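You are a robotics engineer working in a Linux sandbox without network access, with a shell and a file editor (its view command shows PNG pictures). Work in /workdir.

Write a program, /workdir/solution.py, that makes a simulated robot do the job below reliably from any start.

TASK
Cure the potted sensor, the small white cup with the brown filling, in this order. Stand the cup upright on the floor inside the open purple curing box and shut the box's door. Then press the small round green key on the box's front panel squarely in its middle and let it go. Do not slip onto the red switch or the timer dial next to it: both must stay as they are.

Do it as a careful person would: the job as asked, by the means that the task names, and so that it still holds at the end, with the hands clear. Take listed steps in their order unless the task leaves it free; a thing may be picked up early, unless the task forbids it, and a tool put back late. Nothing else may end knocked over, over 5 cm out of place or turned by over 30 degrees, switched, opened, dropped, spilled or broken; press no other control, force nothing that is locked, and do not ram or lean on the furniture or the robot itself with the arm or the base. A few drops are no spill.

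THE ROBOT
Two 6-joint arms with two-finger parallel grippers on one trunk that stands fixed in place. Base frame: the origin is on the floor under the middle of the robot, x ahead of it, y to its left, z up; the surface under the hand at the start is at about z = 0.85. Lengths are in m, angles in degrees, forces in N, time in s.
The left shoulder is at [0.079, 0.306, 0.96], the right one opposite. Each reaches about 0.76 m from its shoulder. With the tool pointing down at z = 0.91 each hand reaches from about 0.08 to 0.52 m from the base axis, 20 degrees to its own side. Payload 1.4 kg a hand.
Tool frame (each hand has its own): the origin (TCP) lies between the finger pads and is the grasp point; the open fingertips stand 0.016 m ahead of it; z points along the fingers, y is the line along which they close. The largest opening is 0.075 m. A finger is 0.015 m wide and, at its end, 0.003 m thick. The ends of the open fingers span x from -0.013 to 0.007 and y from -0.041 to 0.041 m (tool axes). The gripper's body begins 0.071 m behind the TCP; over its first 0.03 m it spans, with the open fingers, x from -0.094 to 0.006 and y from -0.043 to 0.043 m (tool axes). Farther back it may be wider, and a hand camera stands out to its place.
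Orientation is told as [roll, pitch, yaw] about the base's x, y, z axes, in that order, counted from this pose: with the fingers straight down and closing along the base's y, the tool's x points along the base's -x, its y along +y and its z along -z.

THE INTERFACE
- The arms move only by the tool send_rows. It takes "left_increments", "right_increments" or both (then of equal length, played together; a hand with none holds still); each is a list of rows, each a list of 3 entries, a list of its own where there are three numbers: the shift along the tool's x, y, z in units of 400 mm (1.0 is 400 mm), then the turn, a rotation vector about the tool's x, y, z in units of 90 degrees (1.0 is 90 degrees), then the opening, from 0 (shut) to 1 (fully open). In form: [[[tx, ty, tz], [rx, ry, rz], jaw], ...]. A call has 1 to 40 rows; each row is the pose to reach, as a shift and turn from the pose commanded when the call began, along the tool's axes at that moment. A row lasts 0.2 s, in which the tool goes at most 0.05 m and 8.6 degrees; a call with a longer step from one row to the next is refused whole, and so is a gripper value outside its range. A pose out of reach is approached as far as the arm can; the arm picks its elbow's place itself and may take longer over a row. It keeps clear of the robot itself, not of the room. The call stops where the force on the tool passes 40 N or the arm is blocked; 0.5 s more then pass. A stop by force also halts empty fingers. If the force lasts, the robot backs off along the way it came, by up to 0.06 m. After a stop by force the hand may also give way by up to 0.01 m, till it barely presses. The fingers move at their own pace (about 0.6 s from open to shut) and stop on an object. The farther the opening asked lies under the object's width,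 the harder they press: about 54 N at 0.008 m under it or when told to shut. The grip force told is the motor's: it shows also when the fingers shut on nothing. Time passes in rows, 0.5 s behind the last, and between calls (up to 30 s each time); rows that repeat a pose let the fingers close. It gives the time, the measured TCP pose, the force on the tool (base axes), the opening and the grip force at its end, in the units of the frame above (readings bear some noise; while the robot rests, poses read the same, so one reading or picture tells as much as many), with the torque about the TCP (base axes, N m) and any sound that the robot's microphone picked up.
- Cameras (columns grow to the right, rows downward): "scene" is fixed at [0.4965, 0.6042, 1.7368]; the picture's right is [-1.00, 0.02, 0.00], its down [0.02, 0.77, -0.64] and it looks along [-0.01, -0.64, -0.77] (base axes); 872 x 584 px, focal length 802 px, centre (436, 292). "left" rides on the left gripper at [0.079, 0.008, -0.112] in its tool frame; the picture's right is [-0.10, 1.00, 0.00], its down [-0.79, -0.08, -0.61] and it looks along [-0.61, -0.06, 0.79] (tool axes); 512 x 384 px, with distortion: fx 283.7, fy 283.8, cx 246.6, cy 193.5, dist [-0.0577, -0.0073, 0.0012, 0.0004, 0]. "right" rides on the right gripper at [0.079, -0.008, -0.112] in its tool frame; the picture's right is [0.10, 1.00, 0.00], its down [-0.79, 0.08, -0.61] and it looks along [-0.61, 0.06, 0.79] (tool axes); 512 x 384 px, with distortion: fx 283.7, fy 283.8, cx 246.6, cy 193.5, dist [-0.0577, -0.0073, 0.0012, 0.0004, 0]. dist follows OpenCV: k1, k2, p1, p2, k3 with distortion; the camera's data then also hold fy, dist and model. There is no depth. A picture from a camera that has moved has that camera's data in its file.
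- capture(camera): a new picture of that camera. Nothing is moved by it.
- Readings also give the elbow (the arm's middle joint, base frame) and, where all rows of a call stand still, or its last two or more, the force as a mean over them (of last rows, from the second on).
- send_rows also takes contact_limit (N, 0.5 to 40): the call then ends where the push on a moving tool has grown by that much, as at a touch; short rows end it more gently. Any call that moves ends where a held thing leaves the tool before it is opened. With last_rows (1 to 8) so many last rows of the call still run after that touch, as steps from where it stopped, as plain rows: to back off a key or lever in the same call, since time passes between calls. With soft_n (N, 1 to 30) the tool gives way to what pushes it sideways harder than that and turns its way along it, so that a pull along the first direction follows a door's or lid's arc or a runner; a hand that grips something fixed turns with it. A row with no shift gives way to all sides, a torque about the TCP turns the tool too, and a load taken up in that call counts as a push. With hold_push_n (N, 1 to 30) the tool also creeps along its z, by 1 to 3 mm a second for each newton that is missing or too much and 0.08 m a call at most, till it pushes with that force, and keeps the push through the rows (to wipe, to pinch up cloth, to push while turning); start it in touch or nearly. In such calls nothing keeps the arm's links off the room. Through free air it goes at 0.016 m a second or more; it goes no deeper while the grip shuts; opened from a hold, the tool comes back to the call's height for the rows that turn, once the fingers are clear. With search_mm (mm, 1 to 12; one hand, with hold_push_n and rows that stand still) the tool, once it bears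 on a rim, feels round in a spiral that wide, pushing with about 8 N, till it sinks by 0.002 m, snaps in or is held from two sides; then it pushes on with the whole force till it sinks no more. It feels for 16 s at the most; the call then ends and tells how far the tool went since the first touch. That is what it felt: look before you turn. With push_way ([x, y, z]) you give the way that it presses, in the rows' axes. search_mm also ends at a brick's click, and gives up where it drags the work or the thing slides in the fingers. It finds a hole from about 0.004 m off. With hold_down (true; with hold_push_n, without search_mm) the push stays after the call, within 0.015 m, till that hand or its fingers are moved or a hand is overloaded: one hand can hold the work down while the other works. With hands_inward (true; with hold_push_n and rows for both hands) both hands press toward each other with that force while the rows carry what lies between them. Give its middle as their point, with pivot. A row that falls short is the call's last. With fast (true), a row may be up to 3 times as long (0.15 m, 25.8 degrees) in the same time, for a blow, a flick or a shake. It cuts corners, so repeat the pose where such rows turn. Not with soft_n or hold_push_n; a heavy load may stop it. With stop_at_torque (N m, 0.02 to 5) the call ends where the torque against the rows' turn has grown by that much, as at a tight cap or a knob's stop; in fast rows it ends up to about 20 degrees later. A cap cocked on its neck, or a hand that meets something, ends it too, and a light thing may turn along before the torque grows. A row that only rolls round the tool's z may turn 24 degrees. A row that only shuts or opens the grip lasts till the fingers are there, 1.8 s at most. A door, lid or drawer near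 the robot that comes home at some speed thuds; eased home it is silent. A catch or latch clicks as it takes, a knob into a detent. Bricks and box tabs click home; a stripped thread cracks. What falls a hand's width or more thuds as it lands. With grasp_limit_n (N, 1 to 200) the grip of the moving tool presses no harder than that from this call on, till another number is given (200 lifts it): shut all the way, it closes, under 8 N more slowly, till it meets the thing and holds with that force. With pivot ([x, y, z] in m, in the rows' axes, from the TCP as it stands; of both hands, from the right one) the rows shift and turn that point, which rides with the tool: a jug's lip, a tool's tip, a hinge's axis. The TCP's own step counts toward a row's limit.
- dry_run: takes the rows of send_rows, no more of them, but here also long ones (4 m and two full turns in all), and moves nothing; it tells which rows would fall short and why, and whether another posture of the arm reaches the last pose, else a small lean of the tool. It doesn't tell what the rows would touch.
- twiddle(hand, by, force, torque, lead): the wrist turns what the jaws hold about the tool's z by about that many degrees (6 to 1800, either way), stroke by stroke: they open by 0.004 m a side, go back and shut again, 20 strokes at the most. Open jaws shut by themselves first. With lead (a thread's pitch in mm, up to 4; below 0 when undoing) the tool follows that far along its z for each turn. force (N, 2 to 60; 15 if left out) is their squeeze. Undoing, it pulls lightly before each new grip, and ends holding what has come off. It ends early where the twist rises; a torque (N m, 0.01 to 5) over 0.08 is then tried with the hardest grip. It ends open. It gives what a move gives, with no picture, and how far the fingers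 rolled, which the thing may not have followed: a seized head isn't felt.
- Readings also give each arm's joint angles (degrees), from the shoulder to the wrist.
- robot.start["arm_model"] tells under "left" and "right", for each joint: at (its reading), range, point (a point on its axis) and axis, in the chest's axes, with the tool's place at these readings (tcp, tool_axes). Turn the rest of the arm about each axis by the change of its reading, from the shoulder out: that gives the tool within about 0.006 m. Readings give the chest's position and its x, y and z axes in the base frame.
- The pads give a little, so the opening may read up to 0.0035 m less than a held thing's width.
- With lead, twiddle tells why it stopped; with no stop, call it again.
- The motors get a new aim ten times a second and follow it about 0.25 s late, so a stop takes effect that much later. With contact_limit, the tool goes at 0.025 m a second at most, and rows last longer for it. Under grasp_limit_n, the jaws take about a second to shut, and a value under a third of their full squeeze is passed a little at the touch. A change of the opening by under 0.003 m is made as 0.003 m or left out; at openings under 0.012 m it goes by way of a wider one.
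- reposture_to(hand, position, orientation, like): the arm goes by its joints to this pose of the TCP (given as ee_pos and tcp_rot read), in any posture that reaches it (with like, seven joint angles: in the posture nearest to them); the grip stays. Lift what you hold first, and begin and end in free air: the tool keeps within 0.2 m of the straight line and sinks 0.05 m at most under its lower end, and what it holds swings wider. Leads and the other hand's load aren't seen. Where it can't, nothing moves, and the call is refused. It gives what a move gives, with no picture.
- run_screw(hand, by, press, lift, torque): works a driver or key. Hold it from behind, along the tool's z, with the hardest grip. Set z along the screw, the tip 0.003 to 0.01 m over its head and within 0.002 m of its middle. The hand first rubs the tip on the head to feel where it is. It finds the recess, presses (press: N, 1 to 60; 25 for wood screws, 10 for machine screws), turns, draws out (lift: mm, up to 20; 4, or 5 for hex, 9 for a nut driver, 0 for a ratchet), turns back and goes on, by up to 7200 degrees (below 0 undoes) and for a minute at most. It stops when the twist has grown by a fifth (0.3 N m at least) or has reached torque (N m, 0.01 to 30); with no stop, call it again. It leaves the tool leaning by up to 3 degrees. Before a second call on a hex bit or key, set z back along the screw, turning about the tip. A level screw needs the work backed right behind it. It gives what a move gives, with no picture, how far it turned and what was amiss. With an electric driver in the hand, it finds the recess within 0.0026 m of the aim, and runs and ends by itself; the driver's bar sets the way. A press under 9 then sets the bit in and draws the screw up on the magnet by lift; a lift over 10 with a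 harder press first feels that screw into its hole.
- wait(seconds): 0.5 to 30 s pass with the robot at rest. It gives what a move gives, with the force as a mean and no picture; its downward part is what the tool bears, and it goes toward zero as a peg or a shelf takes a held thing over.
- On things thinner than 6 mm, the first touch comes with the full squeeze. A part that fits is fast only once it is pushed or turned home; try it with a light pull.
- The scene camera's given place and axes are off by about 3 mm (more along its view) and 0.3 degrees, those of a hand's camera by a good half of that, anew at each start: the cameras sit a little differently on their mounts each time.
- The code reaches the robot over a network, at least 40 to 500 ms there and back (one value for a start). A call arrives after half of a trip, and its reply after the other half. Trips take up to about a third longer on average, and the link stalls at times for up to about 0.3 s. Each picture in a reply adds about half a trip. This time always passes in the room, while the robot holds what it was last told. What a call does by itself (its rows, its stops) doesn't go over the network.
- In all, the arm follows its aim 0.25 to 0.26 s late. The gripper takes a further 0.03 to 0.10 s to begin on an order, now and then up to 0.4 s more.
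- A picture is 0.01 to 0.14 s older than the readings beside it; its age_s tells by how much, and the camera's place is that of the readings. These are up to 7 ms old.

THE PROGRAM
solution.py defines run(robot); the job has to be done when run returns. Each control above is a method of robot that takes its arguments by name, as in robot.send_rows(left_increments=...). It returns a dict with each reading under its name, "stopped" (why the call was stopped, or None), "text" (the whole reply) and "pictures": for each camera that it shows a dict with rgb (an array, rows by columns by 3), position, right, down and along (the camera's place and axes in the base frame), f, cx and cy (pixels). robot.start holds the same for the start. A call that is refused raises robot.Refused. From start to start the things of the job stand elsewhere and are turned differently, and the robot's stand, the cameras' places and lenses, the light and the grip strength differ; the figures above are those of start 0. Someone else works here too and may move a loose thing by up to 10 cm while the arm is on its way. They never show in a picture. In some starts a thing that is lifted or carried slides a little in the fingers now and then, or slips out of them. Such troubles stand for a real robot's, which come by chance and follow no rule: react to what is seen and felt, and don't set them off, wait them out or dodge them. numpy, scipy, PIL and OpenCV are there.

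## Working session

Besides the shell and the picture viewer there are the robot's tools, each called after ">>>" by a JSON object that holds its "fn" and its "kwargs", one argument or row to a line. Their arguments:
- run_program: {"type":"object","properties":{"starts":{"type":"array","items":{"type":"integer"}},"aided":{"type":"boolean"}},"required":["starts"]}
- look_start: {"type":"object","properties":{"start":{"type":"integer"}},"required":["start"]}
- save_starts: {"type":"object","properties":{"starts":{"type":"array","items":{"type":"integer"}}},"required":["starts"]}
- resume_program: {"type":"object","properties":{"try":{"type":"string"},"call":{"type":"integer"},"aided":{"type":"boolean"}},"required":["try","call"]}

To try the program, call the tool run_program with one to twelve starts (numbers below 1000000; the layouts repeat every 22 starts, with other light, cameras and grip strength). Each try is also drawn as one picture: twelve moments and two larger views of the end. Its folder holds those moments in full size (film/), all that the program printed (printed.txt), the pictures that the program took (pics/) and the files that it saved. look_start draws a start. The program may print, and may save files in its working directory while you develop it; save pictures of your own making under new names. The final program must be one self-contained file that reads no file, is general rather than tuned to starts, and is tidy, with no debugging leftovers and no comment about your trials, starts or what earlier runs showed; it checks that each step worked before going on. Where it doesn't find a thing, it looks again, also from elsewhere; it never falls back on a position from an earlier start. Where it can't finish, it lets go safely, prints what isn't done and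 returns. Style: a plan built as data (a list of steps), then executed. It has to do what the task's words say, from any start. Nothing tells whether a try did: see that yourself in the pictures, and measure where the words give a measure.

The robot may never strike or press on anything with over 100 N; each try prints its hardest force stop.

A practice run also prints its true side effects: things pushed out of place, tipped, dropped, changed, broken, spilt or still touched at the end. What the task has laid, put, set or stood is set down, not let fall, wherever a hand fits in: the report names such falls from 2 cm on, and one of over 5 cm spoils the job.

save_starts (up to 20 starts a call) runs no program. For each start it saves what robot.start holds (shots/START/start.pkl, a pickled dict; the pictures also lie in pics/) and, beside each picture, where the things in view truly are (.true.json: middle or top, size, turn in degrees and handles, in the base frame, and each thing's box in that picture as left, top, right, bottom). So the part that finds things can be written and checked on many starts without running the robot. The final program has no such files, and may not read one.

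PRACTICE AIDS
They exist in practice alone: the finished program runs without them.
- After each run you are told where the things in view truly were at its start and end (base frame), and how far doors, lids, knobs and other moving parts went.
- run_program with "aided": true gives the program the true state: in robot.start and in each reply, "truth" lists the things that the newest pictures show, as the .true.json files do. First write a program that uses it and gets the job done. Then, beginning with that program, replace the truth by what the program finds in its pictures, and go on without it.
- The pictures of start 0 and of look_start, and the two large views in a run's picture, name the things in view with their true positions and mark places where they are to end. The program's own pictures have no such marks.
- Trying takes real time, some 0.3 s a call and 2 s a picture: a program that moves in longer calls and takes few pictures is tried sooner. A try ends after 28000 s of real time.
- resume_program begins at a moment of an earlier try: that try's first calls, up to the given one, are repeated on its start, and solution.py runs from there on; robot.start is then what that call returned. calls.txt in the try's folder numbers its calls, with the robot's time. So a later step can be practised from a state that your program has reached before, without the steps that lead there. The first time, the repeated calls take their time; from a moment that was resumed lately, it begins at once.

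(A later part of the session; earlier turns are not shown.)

```bash
cd /workdir; cat src/b_vision.py
```

```text
# ------------------------------------------------------------------------------------ vision

PURPLE, LIGHT, GREEN, RED = range(4)                   # the maps of a picture that edges are sought in


class View:
    """A picture, with its camera's pose and the colour maps that things are found in."""

    def __init__(self, picture):
        axes = np.column_stack([picture[name] for name in ("right", "down", "along")])
        self.camera = Pose(np.array(picture["position"], float), Rotation.from_matrix(axes).as_matrix())
        self.lens = np.array([[picture["f"], 0, picture["cx"]],
                              [0, picture.get("fy", picture["f"]), picture["cy"]], [0, 0, 1.0]])
        self.distortion = np.array(picture.get("dist", np.zeros(5)), float)
        rgb = cv2.GaussianBlur(picture["rgb"].astype(np.float32), (0, 0), 0.8)
        red, green, blue = np.moveaxis(rgb / (rgb.mean(2, keepdims=True) + 12), 2, 0)
        purple = np.minimum(0.2 * red + 0.8 * blue - green + 0.03, 0.14 + 2 * (red - green))
        self.maps = np.array([np.clip(purple / 0.18, 0, 1), 0.45 * np.sqrt(rgb.mean(2)),
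                              np.maximum(rgb[..., 1] - rgb[..., [0, 2]].max(2), 0) / 30,
                              np.maximum(rgb[..., 0] - rgb[..., 1:].max(2), 0) / 60])
        self.brown = np.minimum(red - green, green - blue)
        self.hidden = np.zeros(rgb.shape[:2], np.uint8)
        self.placed = False                            # whether the box in it has placed the camera

    def project(self, points):
        x, y, z = np.moveaxis(self.camera.inner(points), -1, 0)
        u, v = x / np.maximum(z, 1e-3), y / np.maximum(z, 1e-3)
        k1, k2, p1, p2, k3 = self.distortion
        r = np.minimum(u * u + v * v, 2.0)
        bent = np.stack([u * k + 2 * p1 * u * v + p2 * (r + 2 * u * u),
                         v * k + 2 * p2 * u * v + p1 * (r + 2 * v * v)], -1)
        return bent * np.diag(self.lens)[:2] + self.lens[:2, 2]

    def rays(self, pixels):
        flat = cv2.undistortPoints(np.array(pixels, float).reshape(-1, 1, 2), self.lens, self.distortion)
        return np.column_stack([flat[:, 0], np.ones(len(flat))]) @ self.camera.R.T

    def on_plane(self, pixels, point, normal=UP):
        rays = self.rays(pixels)
        return self.camera.p + rays * ((point - self.camera.p) @ normal / (rays @ normal))[:, None]

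    def hide(self, points, margin=6):
        """Mark the part of the picture that a convex thing covers."""
        hull = cv2.convexHull(np.clip(self.project(points), -3000, 3000).astype(np.int32))
        cv2.fillConvexPoly(self.hidden, hull, 1)
        cv2.polylines(self.hidden, [hull], True, 1, 2 * margin)

    def shows(self, pixels):
        return sample(self.hidden, pixels, order=0, mode="constant", cval=1) == 0


def sample(image, pixels, order=1, mode="nearest", cval=0):
    return map_coordinates(image, [pixels[..., 1], pixels[..., 0]], order=order, mode=mode, cval=cval)


def blobs(mask, least):
    """The middles and areas of the connected parts of a mask, the largest first."""
    _, _, stats, middles = cv2.connectedComponentsWithStats(mask.astype(np.uint8))
    areas = stats[1:, cv2.CC_STAT_AREA]
    return [(middles[1 + i], areas[i]) for i in np.argsort(-areas) if areas[i] >= least]


Fit = namedtuple("Fit", "found count share doubt")
Trace = namedtuple("Trace", "seen pixels along across contrast layers")
EITHER = 2


class Outline:
    """The edges of a thing, to be fitted to a picture.

    A subclass gives `thing(x)` for the unknowns x, `edges(thing, eye)` as points and directions, the
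    `layers` (maps) that they show in, and `contrast(thing, eye)`: for each point +1 if the map rises
    toward direction x line of sight, -1 if it falls, EITHER if that is open, 0 if no edge shows there.
    """
    faintest, layers = 0.15, LIGHT

    def trace(self, view, x):
        thing, eye = self.thing(x), view.camera.p
        points, ways = self.edges(thing, eye)
        pixels, contrast = view.project(points), self.contrast(thing, eye)
        seen = np.flatnonzero((contrast != 0) & view.shows(pixels))
        along = unit(view.project(points[seen] + 1e-3 * ways[seen]) - pixels[seen])
        return Trace(seen, pixels[seen], along, along[:, ::-1] * [1, -1], contrast[seen],
                     np.broadcast_to(self.layers, len(points))[seen])

    @staticmethod
    def rise(slope, contrast):
        return np.where(contrast == EITHER, np.abs(slope), slope * contrast)

    def align(self, view, trace, span, twists, scales):
        """The traced pixels, shifted, twisted and scaled to lie best on the picture's edges."""
        soft = [cv2.GaussianBlur(layer, (0, 0), 1.0 + span / 40) for layer in view.maps]
        down, right = (np.pad(slope * (view.hidden == 0), [(0, 0), (1, 1), (1, 1)])
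                       for slope in np.gradient(soft, axis=(1, 2)))
        steps = np.arange(-span, span + 1, 1 + span // 15)
        shifts = np.array(list(product(steps, steps)))[:, None]
        middle, best = trace.pixels.mean(0), (-np.inf, trace.pixels)
        for twist, scale in product(twists, scales):
            moved = middle + scale * (trace.pixels - middle) @ turn("z", twist)[:2, :2] + shifts
            u, v = np.moveaxis(np.clip(np.rint(moved).astype(int) + 1, 0, np.array(down.shape[:0:-1]) - 1), -1, 0)
            slope = right[trace.layers, v, u] * trace.across[:, 0] + down[trace.layers, v, u] * trace.across[:, 1]
            score = np.tanh(1.5 * self.rise(slope, trace.contrast) / self.faintest).sum(1)
            if score.max() > best[0]:
                best = score.max(), moved[score.argmax()]
        return best[1]

    def match(self, view, trace, reach):
        """The edge within `reach` pixels across each point, and whether there is one."""
        steps = np.arange(-reach - 1, reach + 1.1, 0.5)
        grid = (trace.pixels[:, None, None] + steps[:, None, None] * trace.across[:, None, None]
                + np.linspace(-3, 3, 5)[:, None] * trace.along[:, None, None])
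        profile = np.zeros(grid.shape[:2])
        for layer in set(trace.layers):
            profile[trace.layers == layer] = sample(view.maps[layer], grid[trace.layers == layer]).mean(2)
        slope, steps = self.rise(profile[:, 4:] - profile[:, :-4], trace.contrast[:, None]), steps[2:-2]
        peak = (slope * (1 - 0.4 * np.abs(steps) / reach)).argmax(1)
        near = np.abs(steps - steps[peak][:, None]) <= 2
        top = (slope * near).max(1)
        weight = np.maximum(slope - 0.6 * top[:, None], 0) * near + 1e-9
        found = trace.pixels + trace.across * ((weight * steps).sum(1) / weight.sum(1))[:, None]
        return found, (top > self.faintest) & view.shows(found)

    def fit(self, view, spread, reaches, search=None):
        """Fit the unknowns, which are expected within `spread` of zero."""
        spread, x = np.array(spread, float), np.zeros(len(spread))
        for reach in [0] * bool(search) + list(reaches):
            trace = self.trace(view, x)
            if len(trace.seen) < 12:
                return Fit(self.thing(x), 0, 0.0, spread)
            found, good = self.match(view, trace, reach) if reach else (self.align(view, trace, *search), True)
            nudged = [self.edges(self.thing(x + nudge), view.camera.p)[0][trace.seen]
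                      for nudge in np.diag(spread / 100)]
            slopes = 100 * ((view.project(np.array(nudged)) - trace.pixels) * trace.across).sum(2).T
            gaps = ((found - trace.pixels) * trace.across).sum(1)
            misses = np.zeros(len(gaps))
            for _ in range(8):
                weights = 0.15 * good / (max(0.6, reach / 4) ** 2 + misses ** 2)
                knowledge = slopes.T @ (slopes * weights[:, None]) + np.eye(len(x))
                step = np.linalg.solve(knowledge, slopes.T @ (weights * gaps) - x / spread)
                misses = gaps - slopes @ step
            x = x + step * spread
        count = int((good & (np.abs(misses) < 1.3)).sum())
        return Fit(self.thing(x), count, count / len(gaps), spread * np.sqrt(np.diag(np.linalg.inv(knowledge))))


def panel_mark(x, y, z):
    """Points and directions of a closed line that runs round a mark on the panel, through y and z."""
    points = np.column_stack([np.full(len(y), x), y, z])
    ahead = np.roll(points, -1, 0)
    return (points + ahead) / 2, unit(ahead - points)


class BoxOutline(Outline):
    """The box's purple parts, inner corners, key and switch. Unknown: shift, turn about `pivot`, door."""
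    round_, square = np.radians(np.arange(0, 360, 15)), np.interp(np.arange(0, 4, 1 / 6), range(5), [-1, 1, 1, -1, -1])
    parts = [(PURPLE, block_edges(CASE + [PANEL])), (LIGHT, block_edges([CAVITY], 0.008)),
             (GREEN, panel_mark(KEY[0] + 0.002, KEY[1] + KEY_RADIUS * np.cos(round_), KEY[2] + KEY_RADIUS * np.sin(round_))),
             (RED, panel_mark(SWITCH[0], SWITCH[1] + 0.0085 * square, SWITCH[2] + 0.0132 * np.roll(square, 6)))]
    case = [np.vstack(lines) for lines in zip(*(lines for _, lines in parts))]
    frame = block_edges(DOOR_FRAME)
    layers = np.concatenate([np.full(len(lines[0]), layer) for layer, lines in parts + [(PURPLE, frame)]])

    def __init__(self, box, pivot):
        self.box, self.pivot = box, pivot

    def thing(self, x):
        twist = spin(x[3:6])
        return Box(Pose(self.pivot + twist @ (self.box.pose.p - self.pivot) + x[:3], twist @ self.box.pose.R),
                   self.box.door + x[6])

    def edges(self, box, eye):
        parts = ((box.pose, self.case), (box.door_pose, self.frame))
        return (np.vstack([pose.outer(points) for pose, (points, _) in parts]),
                np.vstack([ways @ pose.R.T for pose, (_, ways) in parts]))

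    def contrast(self, box, eye):
        points, ways = self.edges(box, eye)
        aside = 0.0012 * unit(np.cross(ways, points - eye))
        (depth, purple), (other_depth, other) = (box.first_hit(eye, points - eye + s * aside) for s in (1, -1))
        in_front = np.minimum(depth, other_depth) > 0.96
        facing = box.pose.inner(eye)[0] < -0.1
        inner = EITHER * (facing and box.door > 45) * (box.pose.inner(points)[:, 0] > 0.04)
        return np.choose(self.layers, [np.trunc(purple - other), inner, -1 * facing, -1 * facing]) * in_front


class CupOutline(Outline):
    """The rim, sides and foot of the cup. Unknown: shift and tilt."""
    faintest = 0.075
    angles, shares = np.arange(5.0, 360, 10), np.linspace(0.1, 0.9, 9)

    def __init__(self, cup):
        self.cup = cup

    def thing(self, x):
        return Pose(self.cup.p + x[:3], self.cup.R @ spin([x[3], x[4], 0]))

    def edges(self, cup, eye):
        spot = cup.inner(eye)
        facing, points, ways = bearing(spot), [], []
        for radius, depth in ((CUP_RIM, 0.0), (CUP_BORE, 0.0), (CUP_FOOT, CUP_HEIGHT)):
            points.append(cup_ring(cup, radius, depth, facing + self.angles))
            ways.append(cup_ring(cup, 1.0, 0.0, facing + self.angles + 90) - cup.p)
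        graze = self.graze(spot)
        for angle in (facing + graze, facing - graze):
            top, foot = cup_ring(cup, CUP_RIM, 0.0, [angle]), cup_ring(cup, CUP_FOOT, CUP_HEIGHT, [angle])
            points.append(top + self.shares[:, None] * (foot - top))
            ways.append(np.tile(unit(foot - top), (len(self.shares), 1)))
        return np.vstack(points), np.vstack(ways)

    @staticmethod
    def graze(spot):
        """How far round the cup its wall can be seen from a spot in its frame."""
        radius = CUP_RIM + (CUP_RIM - CUP_FOOT) * spot[2] / CUP_HEIGHT
        return np.degrees(np.arccos(np.clip(radius / np.hypot(*spot[:2]), -1, 1)))

    def contrast(self, cup, eye):
        spot = cup.inner(eye)
        slope = np.degrees(np.arctan2(spot[2], np.hypot(*spot[:2])))
        near = np.minimum(self.angles, 360 - self.angles) < self.graze(spot)
        rim = np.where(near, slope > 13 or slope < 0, slope >= 0)
        bore = np.full(len(near), -1 * (slope > 8))
        return np.r_[rim, bore, EITHER * near, np.full(2 * len(self.shares), EITHER * (slope < 75))]


class FingerOutline(Outline):
    """The wedge of the shut fingers in their own camera. Unknown: shift in the tool frame."""
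    heights = np.linspace(0.013, -0.058, 40)

    def __init__(self, tool):
        self.tool = tool
        width = np.interp(-self.heights, -FINGER_EDGE[:, 1], FINGER_EDGE[:, 0])
        sides = [np.column_stack([np.full(len(width), FINGER_FACE), s * width, self.heights]) for s in (1, -1)]
        self.points = np.vstack(sides + [[FINGER_FACE, y, 0.015] for y in (-0.001, 0.0, 0.001)])
        self.ways = unit(np.vstack([np.gradient(sides[0], axis=0), -np.gradient(sides[1], axis=0)]
                                   + [[0, 1, 0]] * 3))

    def thing(self, x):
        return x

    def edges(self, shift, eye):
        return self.tool.outer(self.points + shift), self.ways @ self.tool.R.T

    def contrast(self, shift, eye):
        return -np.ones(len(self.points))


def picture_grid(view, step):
    rows, columns = view.hidden.shape
    return np.array(list(product(range(step // 2, columns, step), range(step // 2, rows, step))), float)


def door_angle(view, box):
    """The angle at which the door covers the most purple and the least else."""
    grid = picture_grid(view, 4)
    sweep = view.project(box.pose.outer(corners(((-0.25, -0.25, 0.0), (0.03, 0.09, 0.24)))))
    grid = grid[np.all((grid > sweep.min(0)) & (grid < sweep.max(0)), 1)]
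    rays, vote = view.rays(grid), sample(view.maps[PURPLE], grid) - 0.3
    angles = np.arange(0.0, 112, 4)
    return max(angles, key=lambda angle: Box(box.pose, angle).first_hit(view.camera.p, rays)[1] @ vote)


def refit_box(view, box, spread, search=None):
    outline = BoxOutline(box, box.pose.outer([0.1, -0.18, 0.12]))
    return outline.fit(view, spread, (10, 6, 4, 3, 2), search)


def find_box(view):
    """The box in a picture that shows most of it, or None."""
    grid = picture_grid(view, 12)
    rays, purple = view.rays(grid), sample(view.maps[PURPLE], grid, order=0) > 0.5
    if purple.sum() < 30:
        return None
    height = (BENCH_HEIGHT + 0.15) * UP
    middle = view.on_plane(np.median(grid[purple], 0), height)[0]
    guesses = []
    for yaw in bearing(middle) + np.arange(-80, 81, 10):
        pose = Pose(middle - turn("z", yaw) @ [0.1, -0.16, 0.15], turn("z", yaw))
        for _ in range(3):
            drawn = Box(pose, 90.0).first_hit(view.camera.p, rays)[1] > 0
            if drawn.any():
                pose = pose.shifted(middle - view.on_plane(np.median(grid[drawn], 0), height)[0])
        guesses.append(((drawn & purple).sum() / (drawn | purple).sum(), Box(pose, 90.0)))
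    guesses.sort(key=lambda guess: -guess[0])
    fits = [refit_box(view, box, [0.05, 0.05, 0.002, 0.05, 0.05, 15, 5], (30, [0], [1])) for _, box in guesses[:4]]
    box = max(fits, key=lambda fit: fit.count).found
    box = Box(Pose(box.pose.p * [1, 1, 0] + BENCH_HEIGHT * UP, turn("z", box.yaw)), door_angle(view, box))
    fit = refit_box(view, box, [0.02, 0.02, 0.001, 0.01, 0.01, 5, 5])
    if fit.count < 150 or fit.share < 0.4:
        return None
    middle = fit.found.pose.outer([0.1, -0.18, 0.12])
    middle = view.on_plane(view.project(middle), (BENCH_HEIGHT + 0.12) * UP)[0]
    axes = turn("z", fit.found.yaw)
    return Box(Pose(middle - axes @ [0.1, -0.18, 0.12], axes), fit.found.door)


def fit_cup(view, cup, slack, tilt):
    """The cup within about `slack` of where it is expected, and `tilt` of that attitude."""
    distance = np.linalg.norm(cup.p - view.camera.p)
    span, stretch = int(view.lens[0, 0] * slack / distance) + 2, slack / distance
    scales = 1 + np.linspace(-stretch, stretch, 2 * int(stretch / 0.03) + 1) * (stretch > 0.03)
    twists = np.arange(-1, 2) * tilt if tilt > 1 else [0]
    return CupOutline(cup).fit(view, [slack] * 3 + [tilt] * 2, (3, 2, 2, 1.5), (span, twists, scales))


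def filling_share(view, cup):
    """How much of the filling that should show from here is brown."""
    spots = np.vstack([cup_ring(cup, radius, CUP_HEIGHT - CUP_FILLING, np.arange(0, 360, 15))
                       for radius in (0.008, 0.015, 0.021)])
    pixels = view.project(spots)
    in_sight = np.linalg.norm(view.on_plane(pixels, cup.p, cup.R[:, 2]) - cup.p, axis=1) < CUP_BORE - 0.002
    return (sample(view.brown, pixels[in_sight]) > 0.15).mean() if in_sight.any() else 0.0


def spot_cups(view, base, wanted):
    """Rough poses of cups that would show brown filling as this picture does, on a surface at `base`."""
    cups = []
    for pixel, area in blobs((view.brown > 0.17) & (view.hidden == 0), 8)[:40]:
        spot = view.on_plane(pixel, (base + CUP_FILLING) * UP)[0]
        sight = spot - view.camera.p
        size = area * (view.camera.inner(spot)[2] / view.lens[0, 0]) ** 2
        if sight[2] < 0 and 4e-5 < size < 2.6e-3:
            masked = min((CUP_HEIGHT - CUP_FILLING) / -sight[2] * np.hypot(*sight[:2]), 2 * CUP_BORE)
            spot = spot - level(bearing(sight)) * masked / 2 + (CUP_HEIGHT - CUP_FILLING) * UP
            if wanted(spot):
                cups.append(Pose(spot, np.eye(3)))
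    return cups


def find_cup(view, base, wanted, slack, tilt):
    """The white cup with the brown filling, seen from above, or None."""
    fits = [fit_cup(view, cup, slack, tilt) for cup in spot_cups(view, base, wanted)]
    fits = [fit for fit in fits if fit.share > 0.65 and fit.count > 55 and filling_share(view, fit.found) > 0.4]
    return max(fits, key=lambda fit: fit.count).found if fits else None


def find_key(view, box):
    """The middle of the green key's face, or None."""
    expected = box.pose.outer(KEY)
    for pixel, area in blobs(view.maps[GREEN] > 0.4, 40):
        spot = view.on_plane(pixel, box.pose.outer(KEY * [0.5, 1, 1]), box.pose.R[:, 0])[0]
        spot = spot + box.pose.R[:, 0] * KEY[0] / 2
        if np.linalg.norm(spot - expected) < 0.008:
            return spot
    return None


def read_display(view, box):
    """Which spots of the display are lit; NaN where it can't be seen."""
    (x, right, low), (_, left, high) = DISPLAY
    spots = [(x, y, z) for z in np.linspace(low, high, 8) for y in np.linspace(left, right, 24)]
    pixels = view.project(box.pose.outer(spots))
    lit = cv2.GaussianBlur((view.maps[GREEN] > 0.5).astype(np.float32), (0, 0), 1.5)
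    return np.where(view.shows(pixels), sample(lit, pixels), np.nan)
```

```bash
cd /workdir; cat src/c_arm.py
```

```text
# -------------------------------------------------------------------------------------- arms

UPPER_ARM, FOREARM, WRIST_LINK, SHOULDER_OFFSET = 0.264, 0.2522, 0.0741, 0.02
WRIST = np.array([-0.0444, 0.0, -0.1662])              # in the tool frame
# The joints: heading, slope of the upper arm, bend of the elbow, the wrist's pitch, yaw and roll.
JOINT_RANGE = np.array([(-100, -20, 16, -70, -84, -114), (100, 165, 155, 98, 84, 114)])
FRICTION = np.array([0.2, 0.68, 0.45, 0.48, 0.32, 0.28])   # how far each joint trails its aim
FLAW_SPREAD = np.array([1.0, 1.0, 1.0, 2.0, 2.0, 2.0, 0.006, 0.006, 0.004])
GRIP_FORCE = 12


def joint_angles(shoulder, tool):
    """The joints that put the tool there; the bend is 0 if that is out of reach."""
    wrist = tool.outer(WRIST) - shoulder
    heading = bearing(wrist)
    x, y, z = (turn("z", -heading) @ tool.R).T
    slope = np.arctan2(z[2], z[0])
    above = np.array([-np.sin(slope), 0, np.cos(slope)])
    out = np.hypot(*wrist[:2]) - WRIST_LINK * np.cos(slope) - SHOULDER_OFFSET
    up = wrist[2] - WRIST_LINK * np.sin(slope)
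    bend = np.arccos(np.clip((out ** 2 + up ** 2 - UPPER_ARM ** 2 - FOREARM ** 2) / (2 * UPPER_ARM * FOREARM), -1, 1))
    lift = np.arctan2(up, out) + np.arctan2(FOREARM * np.sin(bend), UPPER_ARM + FOREARM * np.cos(bend))
    return np.r_[heading, np.degrees([lift, bend, lift - bend - slope, np.arcsin(z[1]),
                                      np.arctan2(y @ above, -x @ above)])]


def skeleton(shoulder, joints):
    """Shoulder, elbow, end of the forearm and wrist, and the axes of the wrist's link."""
    heading, lift, bend, pitch = joints[:4]
    slopes = np.array([0, lift, lift - bend, lift - bend - pitch])
    links = np.outer(np.cos(np.radians(slopes)), level(heading)) + np.outer(np.sin(np.radians(slopes)), UP)
    lengths = np.array([SHOULDER_OFFSET, UPPER_ARM, FOREARM, WRIST_LINK])
    return shoulder + np.cumsum(links * lengths[:, None], 0), turn("ZY", [heading, -slopes[3]])


def tool_pose(shoulder, joints):
    points, link = skeleton(shoulder, joints)
    axes = link @ turn("ZYZ", [joints[4], 90, joints[5]])
    return Pose(points[3] - axes @ WRIST, axes)


def finger_points(opening, side):
    """Points over the back of a finger, in the tool frame."""
    return np.array([(x, side * (opening / 2 + thickness), z) for thickness, z in FINGER_EDGE
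                     for x in np.linspace(FINGER_FACE, np.interp(z, [-0.06, 0.014], [-0.09, -0.001]), 4)])


@lru_cache
def hand_balls(opening):
    """Middles and radii of balls that mark the hand's outside, in the tool frame."""
    body = [(x, y, z) for x in np.linspace(-0.094, 0.006, 5) for y in (-0.045, 0.045) for z in (-0.071, -0.1)]
    body += [(x, y, z) for x in (-0.094, 0.006) for y in (-0.022, 0, 0.022) for z in (-0.071, -0.1)]
    parts = [(finger_points(opening, 1), 0.0), (finger_points(opening, -1), 0.0), (body, 0.0),
             ([(-0.044, 0, z) for z in (-0.11, -0.14, -0.17)], 0.032),
             ([(0.082, y, -0.117) for y in (-0.008, 0.008)], 0.016), ([(0.04, 0, -0.125)], 0.014)]
    return (np.vstack([points for points, _ in parts]),
            np.concatenate([np.full(len(points), radius) for points, radius in parts]))


class Arm:
    """One arm. Poses are true ones: what the cameras have shown of the arm's flaws is allowed for."""

    def __init__(self, robot, side):
        self.robot, self.side = robot, side
        self.outward = 1 if side == "left" else -1
        self.shoulder = np.array(robot.start["chest position"]) + [0.06, 0.3 * self.outward, 0]
        self.flaws = np.zeros(len(FLAW_SPREAD))        # offsets of the joints and of the shoulder
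        self.lens_shift = np.zeros(3)                  # of the hand camera, in the tool frame
        self.lags, self.lead = np.array([-FRICTION, FRICTION]), np.zeros(6)
        self.jaw, self.held, self.clicked = 1.0, None, False
        self.note(robot.start)
        self.command, self.in_step = self.read, False

    def note(self, reply):
        self.read = Pose(np.array(reply[self.side + "_ee_pos"]), turn("xyz", reply[self.side + "_tcp_rot"]) @ TOOL_DOWN)
        self.joints = joint_angles(self.shoulder, self.read)
        self.readings = reply[self.side + "_joint angles"]
        self.opening, self.force = reply[self.side + "_opening"], np.array(reply[self.side + "_ft_force"])
        self.clicked |= "click" in str(reply.get("heard"))

    def flawed(self, flaws):
        return tool_pose(self.shoulder + flaws[6:], self.joints + flaws[:6])

    @property
    def tool(self):
        return self.flawed(self.flaws)

    def joints_for(self, tool):
        return joint_angles(self.shoulder + self.flaws[6:], tool) - self.flaws[:6]

    def learn(self, tool):
        """Take the least change of the flaws that explains the tool being seen at this pose."""
        def miss(flaws):
            guess = self.flawed(flaws)
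            return np.r_[tool.p - guess.p, spin_of(tool.R @ guess.R.T)]

        for _ in range(2):
            base = miss(self.flaws)
            slopes = np.column_stack([base - miss(self.flaws + nudge) for nudge in np.diag(FLAW_SPREAD / 10)])
            self.flaws = self.flaws + FLAW_SPREAD / 10 * np.linalg.lstsq(slopes, base, rcond=None)[0]

    def heading(self, point):
        return bearing(point - self.shoulder)

    def tucked(self, heading, reach=0.22, height=1.05, dip=62):
        return Pose(self.shoulder * [1, 1, 0] + reach * level(heading) + height * UP, aim(heading, dip))

    @property
    def rest(self):
        return self.tucked(45 * self.outward)

    def clearance(self, tool, box, opening, others=()):
        """The least gap between the arm, with its tool there, and the room; -1 if it can't get there."""
        joints = self.joints_for(tool)
        if np.any(joints < JOINT_RANGE[0]) or np.any(joints > JOINT_RANGE[1]):
            return -1.0
        (shoulder, elbow, knuckle, wrist), link = skeleton(self.shoulder + self.flaws[6:], joints + self.flaws[:6])
        limbs = np.vstack([np.linspace(shoulder, elbow, 6), np.linspace(elbow, knuckle, 10),
                           [(knuckle + wrist) / 2, wrist + 0.03 * link[:, 2], wrist + 0.06 * link[:, 2]]])
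        points, radii = hand_balls(round(opening, 3))
        points, radii = np.vstack([tool.outer(points), limbs]), np.r_[radii, np.full(len(limbs), 0.032)]
        gaps = np.minimum(block_distance(box.pose.inner(points), CASE + CONTROLS + NEIGHBOURS + [BENCH, *others]),
                          block_distance(box.door_pose.inner(points), DOOR_FRAME + [WINDOW, HANDLE]))
        return (gaps - radii).min()

    def send(self, commands, **options):
        for first in range(0, len(commands), 40):
            part, start = commands[first:first + 40], self.command
            rows = [[list(start.inner(pose.p) / 0.4), list(spin_of(start.R.T @ pose.R) / 90), self.jaw]
                    for pose in part]
            reply = self.robot.send_rows(**{self.side + "_increments": rows}, **options)
            self.note(reply)
            self.command = part[-1]
            if reply["stopped"]:
                self.command, self.lead, self.in_step = self.read, np.zeros(6), False
                raise Trouble(f"the {self.side} arm was stopped: {reply['stopped']}")

    def get_in_step(self):
        """After a stop the arm's aim is unknown: set it anew, in free air."""
        if not self.in_step:
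            pose = self.read
            angles = Rotation.from_matrix(pose.R @ TOOL_DOWN).as_euler("xyz", degrees=True)
            self.note(self.robot.reposture_to(hand=self.side, position=list(pose.p), orientation=list(angles),
                                              like=self.readings))
            self.command, self.lead, self.in_step = pose, np.zeros(6), True

    def follow(self, poses, touching=False):
        """Lead the tool through the poses, aiming each joint ahead by as much as it trails."""
        commands, last = [self.command], self.joints
        for pose in poses:
            joints = self.joints_for(pose)
            self.lead, last = np.clip(self.lead + 10 * (joints - last), *self.lags), joints
            commands += commands[-1].towards(tool_pose(self.shoulder, joints + self.lead), 0.045, 8)
        self.send(commands[1:])
        if not touching:
            lag = joint_angles(self.shoulder, self.command) - self.joints
            sure = np.clip(lag, np.outer([-2.2, -0.1], FRICTION).reshape(2, 6), np.outer([0.1, 2.2], FRICTION))
            self.lags = np.sort(np.where(self.lead == self.lags, sure, self.lags), 0)
            self.lead = np.clip(lag, *self.lags)

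    def go(self, goal, step=0.03, within=0.01, touching=False):
        self.follow(self.tool.towards(goal, step, 6), touching)
        for _ in range(0 if touching else 3):
            if np.linalg.norm(self.tool.p - goal.p) > within:
                self.follow([goal])

    def set_jaw(self, jaw):
        self.jaw = jaw
        self.send([self.command] * 6, grasp_limit_n=GRIP_FORCE)

    def view(self):
        """A picture from the hand camera, with the hand itself marked as hiding what lies behind."""
        view, tool = View(self.robot.capture(camera=self.side)["pictures"][self.side]), self.tool
        view.camera = tool.times(self.read.inverse().times(view.camera).shifted(self.lens_shift))
        return view

    def hide_hand(self, view):
        tool = self.tool
        for side in (1, -1):
            back = finger_points(self.opening, side)
            inner = back * [1, 0, 1] + [0, side * self.opening / 2, 0]
            view.hide(tool.outer(np.vstack([back, inner])), 5)
        view.hide(tool.outer(corners(((-0.094, -0.05, -0.1), (0.008, 0.05, -0.058)))))
        if self.held:
            view.hide(cup_hull(tool.times(self.held)), 8)
```

```bash
cd /workdir; cat src/d_job.py
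```

```text
# --------------------------------------------------------------------------------------- job

GRIP_DEPTH = 0.007                                     # of the tool under the cup's rim
STEEP, FLAT = 45.0, 32.0                               # dips of the fingers: to fetch, and to load
LANE = -0.088                                          # x of the free strip of bench along the box
CARRY, HOVER = 0.026, 0.011                            # of the cup's foot over bench and box floor
DEEP_ENOUGH = 0.054                                    # least x of the cup's middle in the box
PUSH_HEIGHT = 0.218                                    # on the door's frame, above its handle
OPEN = 0.075

Loading = namedtuple("Loading", "arm x y yaw dip")


class Job:
    def __init__(self, robot):
        self.robot = robot
        self.arms = [Arm(robot, "right"), Arm(robot, "left")]
        self.box = self.cup = self.loading = None
        self.latched = self.started = False

    # Looking

    def scene(self):
        return View(self.robot.capture(camera="scene")["pictures"]["scene"])

    def outlooks(self):
        """Pictures of the bench from more and more places."""
        yield self.scene()
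        for arm in self.arms:
            self.travel(arm, arm.rest)
        yield self.scene()
        for arm in self.arms:
            for heading in (25, -10, -35):
                self.travel(arm, arm.tucked(heading * arm.outward, 0.3, 1.15, 60))
                view = arm.view()
                arm.hide_hand(view)
                yield view
            self.travel(arm, arm.tucked(70 * arm.outward))
            yield self.scene()

    def look(self, arm, wide=False):
        """A picture from the hand; the box in it tells where the hand truly is."""
        view = arm.view()
        arm.hide_hand(view)
        outline = BoxOutline(self.box, arm.tool.p)
        if wide:
            fit = outline.fit(view, [0.012] * 3 + [4] * 3 + [2], (8, 5, 3, 2, 2),
                              (55, [-5, 0, 5], [0.94, 1, 1.06]))
        else:
            fit = outline.fit(view, [0.003] * 3 + [0.8] * 3 + [0.7], (6, 4, 3, 2, 2), (14, [0], [1]))
        view.placed = fit.count > (110 if wide else 50) and fit.share > 0.5
        if view.placed:
            correction = self.box.pose.times(fit.found.pose.inverse())
            arm.learn(correction.times(arm.tool))
            view.camera = correction.times(view.camera)
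        return view

    def take_bearings(self, arm):
        """Measure an arm against the whole front of the box."""
        for back, height in ((-0.15, 0.13), (-0.19, 0.17)):
            spot = self.box.pose.outer([back, -0.22, height])
            self.travel(arm, self.clearest(arm, [Pose(spot, aim(arm.heading(spot) + swing, 42))
                                                 for swing in (0, -10, 10, -20, 20)]))
            if self.look(arm, wide=True).placed and self.look(arm).placed:
                return
        raise Trouble(f"the {arm.side} camera does not find the box")

    def on_bench(self, point):
        x, y, _ = self.box.pose.inner(point)
        return -0.3 < x < 0.25 and -0.8 < y < 0.2 and (x < 0 or y < -0.36)

    def in_box(self, cup):
        x, y, z = self.box.pose.inner(cup.p)
        return x > SILL and -0.25 < y < 0 and z > CUP_HEIGHT + FLOOR / 2

    def search_cup(self):
        for view in self.outlooks():
            reach = np.linalg.norm(view.camera.p - self.box.pose.p)
            slack, tilt = (0.008, 0.3) if view.camera.p[2] > 1.45 else (0.06 * reach, 3)
            cup = find_cup(view, BENCH_HEIGHT, self.on_bench, slack, tilt)
            if cup:
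                return Pose(view.on_plane(view.project(cup.p), (BENCH_HEIGHT + CUP_HEIGHT) * UP)[0], np.eye(3))
        raise Trouble("the cup is not to be seen")

    def sight_cup(self, arm, yaw):
        """Look into the cup from above; tells whether it is still about where it was."""
        self.travel(arm, Pose(self.cup.p - 0.075 * level(yaw) + 0.095 * UP, aim(yaw, 60)))
        cup = find_cup(self.look(arm), BENCH_HEIGHT, self.on_bench, 0.02, 2)
        if cup is None:
            self.cup = None
            raise Trouble("the cup is not where it was")
        moved, self.cup = np.linalg.norm(cup.p - self.cup.p), cup
        return moved < 0.035

    def see_cup(self, view, cup, slack, tilt):
        fit = fit_cup(view, cup, slack, tilt)
        return fit.found if fit.share > 0.55 and fit.count > 25 else None

    # Moving

    def cup_blocks(self):
        if self.cup is None:
            return []
        hull = self.box.pose.inner(cup_hull(self.cup))
        return [(hull.min(0), hull.max(0))]

    def clearest(self, arm, poses, opening=OPEN, enough=0.03):
        """Of the poses, the first with enough room round the arm, else the one with the most."""
        room = [min(arm.clearance(pose, self.box, opening), enough) for pose in poses]
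        if max(room) < 0.004:
            raise Trouble(f"the {arm.side} arm can't get there")
        return poses[int(np.argmax(room))]

    def room_along(self, arm, poses, opening, others=()):
        way = [step for start, end in zip(poses, poses[1:]) for step in start.towards(end, 0.02, 6)]
        return min(arm.clearance(pose, self.box, opening, others) for pose in way)

    def travel(self, arm, goal, within=0.01):
        """Move the empty hand to a pose, straight or round what stands in the way."""
        start, opening = arm.tool, arm.jaw * OPEN
        ways = [[]]
        if self.box:
            cups = self.cup_blocks()
            leave, come = ([[], [pose.shifted(-0.07 * pose.R[:, 2])], [pose.shifted(0.08 * UP)],
                            [arm.tucked(arm.heading(pose.p))]] for pose in (start, goal))
            ways = sorted((a + b for a in leave for b in come), key=lambda way: np.linalg.norm(
                np.diff([pose.p for pose in [start, *way, goal]], axis=0), axis=1).sum())
            wanted = min(0.03, *(0.8 * arm.clearance(pose, self.box, opening, cups) for pose in (start, goal)))
            room = []
            for way in ways:
                room.append(self.room_along(arm, [start, *way, goal], opening, cups))
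                if room[-1] >= max(wanted, -0.01):
                    break
            if max(room) < min(0.002, wanted) or max(room) < -0.01:
                raise Trouble(f"there is no free way for the {arm.side} arm")
            ways = [ways[int(np.argmax(room))]]
        for pose in ways[0]:
            arm.go(pose)
        arm.go(goal, within=within)

    def rest_others(self, busy=None):
        for arm in self.arms:
            if arm is not busy and np.linalg.norm(arm.tool.p - arm.rest.p) > 0.03:
                self.travel(arm, arm.rest)

    # Handling the cup

    def grasp(self, arm, axes):
        """Close in on the cup with the tool at this attitude, grip it and lift it a little."""
        arm.set_jaw(1.0)
        for wide in (True, False, False):
            grip = Pose(self.cup.p - GRIP_DEPTH * UP, axes)
            self.travel(arm, grip.shifted(-0.06 * axes[:, 2]), within=0.003)
            before = arm.tool
            view = self.look(arm)
            self.cup = self.see_cup(view, self.cup, 0.018 if wide else 0.008, 2)
            if self.cup is None:
                raise Trouble("the cup is not in front of the hand")
            grip = Pose(self.cup.p - GRIP_DEPTH * UP, axes)
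            if np.linalg.norm(arm.tool.inner(grip.p)[:2]) < 0.005 and before:
                break
        arm.go(grip, step=0.012, within=0.003)
        arm.set_jaw(0.0)
        arm.held = arm.tool.inverse().times(self.cup)
        self.check_grip(arm)

    def check_grip(self, arm):
        if not 0.05 < arm.opening < 0.066:
            raise Trouble("the cup is not in the hand")

    def watch_cup(self, arm):
        """See how the cup sits in the fingers now."""
        self.check_grip(arm)
        view = self.look(arm)
        view.hidden[:] = 0
        held, arm.held = arm.held, None
        arm.hide_hand(view)
        cup = self.see_cup(view, arm.tool.times(held), 0.006, 5)
        arm.held = arm.tool.inverse().times(cup) if cup else held

    def holding(self, arm, spot, axes):
        """The tool's pose that has the held cup's foot over a spot, its lowest point at that height."""
        cup = Pose(np.zeros(3), axes).times(arm.held)
        foot = cup.outer([0, 0, -CUP_HEIGHT])
        return Pose(spot - [foot[0], foot[1], cup_hull(cup)[:, 2].min()], axes)

    def carry(self, arm, x, y, z, axes, step=0.02, within=0.004):
        arm.go(self.holding(arm, self.box.pose.outer([x, y, z]), axes), step, within)
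        self.check_grip(arm)

    def set_down(self, arm, x, y, z, axes):
        arm.go(self.holding(arm, self.box.pose.outer([x, y, z - 0.003]), axes), 0.004, touching=True)
        self.cup = Pose(self.box.pose.outer([x, y, z + CUP_HEIGHT]), np.eye(3))
        arm.held = None
        arm.set_jaw(1.0)

    def loading_way(self, loading):
        """The tool's poses from the bench into the box, and out again with open fingers."""
        arm, x, y, yaw, dip = loading
        axes, height = aim(yaw, dip), CUP_HEIGHT - GRIP_DEPTH
        start, end = (Pose(self.box.pose.outer([depth, y, FLOOR + HOVER + height]), axes) for depth in (LANE, x))
        down = end.shifted(-HOVER * UP)
        back = down.shifted(-0.035 * axes[:, 2])
        return [start, end], [down, back, back.shifted(-0.1 * self.box.pose.R[:, 0])]

    def plan_loading(self, arms, dips):
        """The arm, place and attitude that leave the widest margins, to the box and to its doorway."""
        def margin(loading, whole):
            inward, outward = self.loading_way(loading)
            arm, depth = loading.arm, 0.7 * (loading.x - DEEP_ENOUGH)
            stretch = (arm.joints_for(inward[1])[2] - 10) / 1000
            if whole:
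                return min(depth, stretch, self.room_along(arm, inward, 0.06), self.room_along(arm, outward, OPEN))
            return min(depth, stretch) if stretch < 0.006 else min(
                depth, stretch, arm.clearance(inward[1], self.box, 0.06), arm.clearance(outward[0], self.box, OPEN))

        options = [Loading(arm, x, y, arm.heading(self.box.pose.outer([x, y, 0])) + swing, dip)
                   for arm, x, y, swing, dip in product(arms, np.arange(0.06, 0.085, 0.004),
                                                        np.arange(-0.19, -0.125, 0.01), range(-15, 16, 5), dips)]
        options = sorted(options, key=lambda loading: -margin(loading, False))[:30]
        best = max(options, key=lambda loading: margin(loading, True))
        if margin(best, True) < 0.002:
            raise Trouble("no arm can carry the cup into the box")
        return best

    def plan_fetch(self):
        """The arm and yaw that leave the most room at the cup."""
        options = [(arm, arm.heading(self.cup.p) + swing)
                   for arm in self.arms for swing in (0, 10, -10, 20, -20, 30, -30, 45, -45, 60, -60)]
        room = [min(arm.clearance(Pose(self.cup.p - GRIP_DEPTH * UP, aim(yaw, STEEP)), self.box, OPEN), 0.02)
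                for arm, yaw in options]
        if max(room) < 0.005:
            raise Trouble("the cup stands where no hand fits round it")
        return options[int(np.argmax(room))]

    # The steps

    def survey(self):
        for arm in self.arms:
            arm.jaw = 0.0
            arm.send([arm.command] * 3, grasp_limit_n=GRIP_FORCE)
            arm.go(arm.tool.shifted(0.1 * UP))
        self.box = next(filter(None, map(find_box, self.outlooks())), None)
        if self.box:
            self.rest_others()
            for arm in self.arms:
                arm.get_in_step()
            self.box = find_box(self.scene()) or self.box
            self.loading = self.plan_loading(self.arms, [FLAT - 4])

    def box_found(self):
        return self.box is not None

    def fetch_cup(self):
        self.cup = self.cup or self.search_cup()
        arm, yaw = self.plan_fetch()
        self.rest_others(arm)
        arm.set_jaw(1.0)
        self.take_bearings(arm)
        while not self.sight_cup(arm, yaw):
            arm, yaw = self.plan_fetch()
        arm, yaw = self.plan_fetch()
        axes = aim(yaw, STEEP)
        self.grasp(arm, axes)
        x, y, z = self.box.pose.inner(self.cup.p) - CUP_HEIGHT * UP
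        self.carry(arm, x, y, z + CARRY, axes, 0.01)
        self.watch_cup(arm)
        self.carry(arm, LANE, np.clip(y, -0.42, -0.05), z + CARRY, axes)
        y = self.loading.y
        axes = aim(arm.heading(self.box.pose.outer([LANE, y, 0])) * 0.6 + self.box.yaw * 0.4, STEEP)
        self.carry(arm, LANE, y, CARRY, axes)
        self.watch_cup(arm)
        self.set_down(arm, LANE, y, 0.0, axes)
        arm.go(arm.tool.shifted(-0.07 * axes[:, 2]), 0.015)
        self.cup = self.see_cup(self.look(arm), self.cup, 0.012, 3)

    def cup_at_door(self):
        return (self.cup is not None and lean(self.cup) < 15
                and np.linalg.norm(self.box.pose.inner(self.cup.p)[:2] - [LANE, self.loading.y]) < 0.025)

    def load_cup(self):
        arm = self.loading.arm
        self.rest_others(arm)
        if not arm.flaws.any():
            arm.set_jaw(1.0)
            self.take_bearings(arm)
        self.loading = self.plan_loading([arm], [FLAT - 4])
        _, x, y, yaw, dip = self.loading
        self.grasp(arm, aim(yaw, FLAT))
        axes = aim(yaw, dip)
        self.carry(arm, LANE, y, FLOOR + HOVER, axes, 0.012)
        self.watch_cup(arm)
        self.carry(arm, -0.02, y, FLOOR + HOVER, axes, within=0.002)
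        self.watch_cup(arm)
        self.carry(arm, x, y, FLOOR + HOVER, axes, 0.012, within=0.003)
        self.watch_cup(arm)
        self.set_down(arm, x, y, FLOOR, axes)
        for pose in self.loading_way(self.loading)[1][1:]:
            arm.go(pose, 0.012)
        self.cup = self.see_cup(self.look(arm), self.cup, 0.015, 3)

    def cup_in_box(self):
        return (self.cup is not None and self.in_box(self.cup) and lean(self.cup) < 15
                and self.box.pose.inner(self.cup.p)[0] > DEEP_ENOUGH - 0.004)

    def door_stroke(self, arm, blend, dip, reach):
        """The poses in which this arm's fingertips push the door as far as they can, by door angle."""
        stroke = {}
        for angle in np.r_[np.arange(self.box.door + 9, 4, -3), 3]:
            door = Box(self.box.pose, angle).door_pose
            spot, inward = door.outer([0, -reach, PUSH_HEIGHT]), door.R[:, 0]
            axes = aim((1 - blend) * arm.heading(spot) + blend * (self.box.yaw - angle), dip)
            pose = Pose(spot - axes @ FINGERTIP, axes)
            if arm.clearance(pose.shifted(-0.012 * inward), Box(self.box.pose, min(angle, self.box.door)), 0.0) < 0.007:
                break
            stroke[angle] = pose
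        return stroke

    def push_until_click(self, arm, pose, way, step, most, hardest):
        arm.clicked, start = False, arm.force
        for depth in np.arange(step, most, step):
            arm.follow([pose.shifted(depth * way)], touching=True)
            if arm.clicked or (start - arm.force) @ way > hardest:
                break
        return arm.clicked

    def shut_door(self):
        for _ in range(3):
            styles = product((0.205, 0.228), (8, -6), (0.4, 0.55, 0.3), self.arms)
            arm, stroke = max(((arm, self.door_stroke(arm, blend, dip, reach)) for reach, dip, blend, arm in styles),
                              key=lambda option: len(option[1]))
            if len(stroke) < 4:
                raise Trouble("no arm reaches the door")
            self.rest_others(arm)
            arm.set_jaw(0.0)
            poses, angle = list(stroke.values()), min(stroke)
            self.travel(arm, poses[0].shifted(-0.03 * poses[0].R[:, 2]))
            self.look(arm, wide=True)
            arm.go(poses[0], within=0.004)
            arm.clicked = False
            arm.follow(poses[1:], touching=True)
            inward = Box(self.box.pose, angle).door_pose.R[:, 0]
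            if angle < 4:
                self.latched = arm.clicked or self.push_until_click(arm, poses[-1], inward, 0.003, 0.04, 30)
            arm.go(arm.tool.shifted(-0.025 * inward - 0.04 * arm.tool.R[:, 2]), 0.015)
            self.box = Box(self.box.pose, angle)
            self.rest_others()
            self.measure_door()
            if angle < 4:
                break

    def measure_door(self):
        view = self.scene()
        fit = refit_box(view, Box(self.box.pose, door_angle(view, self.box)), [0.01] * 3 + [0.3] * 3 + [5])
        self.box = Box(self.box.pose, max(fit.found.door, 0.0))

    def door_shut(self):
        return self.box.door < (5 if self.latched else 1.5)

    def press_key(self):
        self.box = Box(self.box.pose, 0.0)
        key, inward = self.box.pose.outer(KEY), self.box.pose.R[:, 0]
        axes = aim(self.box.yaw, 8, -90)
        arm = max(self.arms, key=lambda arm: min(
            arm.clearance(Pose(key - 0.02 * inward - axes @ FINGERTIP, axes), self.box, 0.0), 0.008))

        def poised(gap):
            return Pose(key - gap * inward - axes @ FINGERTIP, axes)

        self.rest_others(arm)
        arm.set_jaw(0.0)
        self.travel(arm, poised(0.09).shifted(0.03 * UP))
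        view = arm.view()
        fingers = FingerOutline(arm.tool).fit(view, [0.002] * 3, (8, 5, 3, 2, 2))
        if fingers.share > 0.6:
            arm.lens_shift = arm.lens_shift - fingers.found
        if not self.look(arm, wide=True).placed:
            raise Trouble("the panel is not to be seen")
        arm.go(poised(0.04), within=0.004)
        view = self.look(arm)
        key, display = find_key(view, self.box), read_display(view, self.box)
        if key is None:
            raise Trouble("the green key is not to be seen")
        for gap in (0.02, 0.009, 0.007, 0.005):
            arm.go(poised(gap), 0.008, within=0.001)
            view = self.look(arm)
            aside = np.linalg.norm(np.cross(arm.tool.outer(FINGERTIP) - key, inward))
            if gap < 0.01 and view.placed and aside < 0.0015:
                break
        if aside > 0.004 or not view.placed:
            raise Trouble("the fingertips are not lined up with the key")
        self.started = self.push_until_click(arm, poised(0.003), inward, 0.002, 0.03, 25)
        arm.go(poised(0.04), 0.015)
        self.started |= np.nanmean(np.abs(read_display(self.look(arm), self.box) - display)) > 0.12

    def cure_started(self):
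        return self.started

    def clear_hands(self):
        self.rest_others()

    def hands_clear(self):
        return all(np.linalg.norm(arm.tool.p - arm.rest.p) < 0.05 for arm in self.arms)


Step = namedtuple("Step", "what do done tries")

PLAN = [
    Step("find the curing box", Job.survey, Job.box_found, 1),
    Step("bring the cup in front of the box", Job.fetch_cup, Job.cup_at_door, 1),
    Step("stand the cup in the box", Job.load_cup, Job.cup_in_box, 1),
    Step("shut the door", Job.shut_door, Job.door_shut, 1),
    Step("press the start key", Job.press_key, Job.cure_started, 1),
    Step("take the hands away", Job.clear_hands, Job.hands_clear, 1),
]


def run(robot):
    job = Job(robot)
    for step in PLAN:
        step.do(job)
        if not step.done(job):
            print("Not done:", step.what)
            return
```

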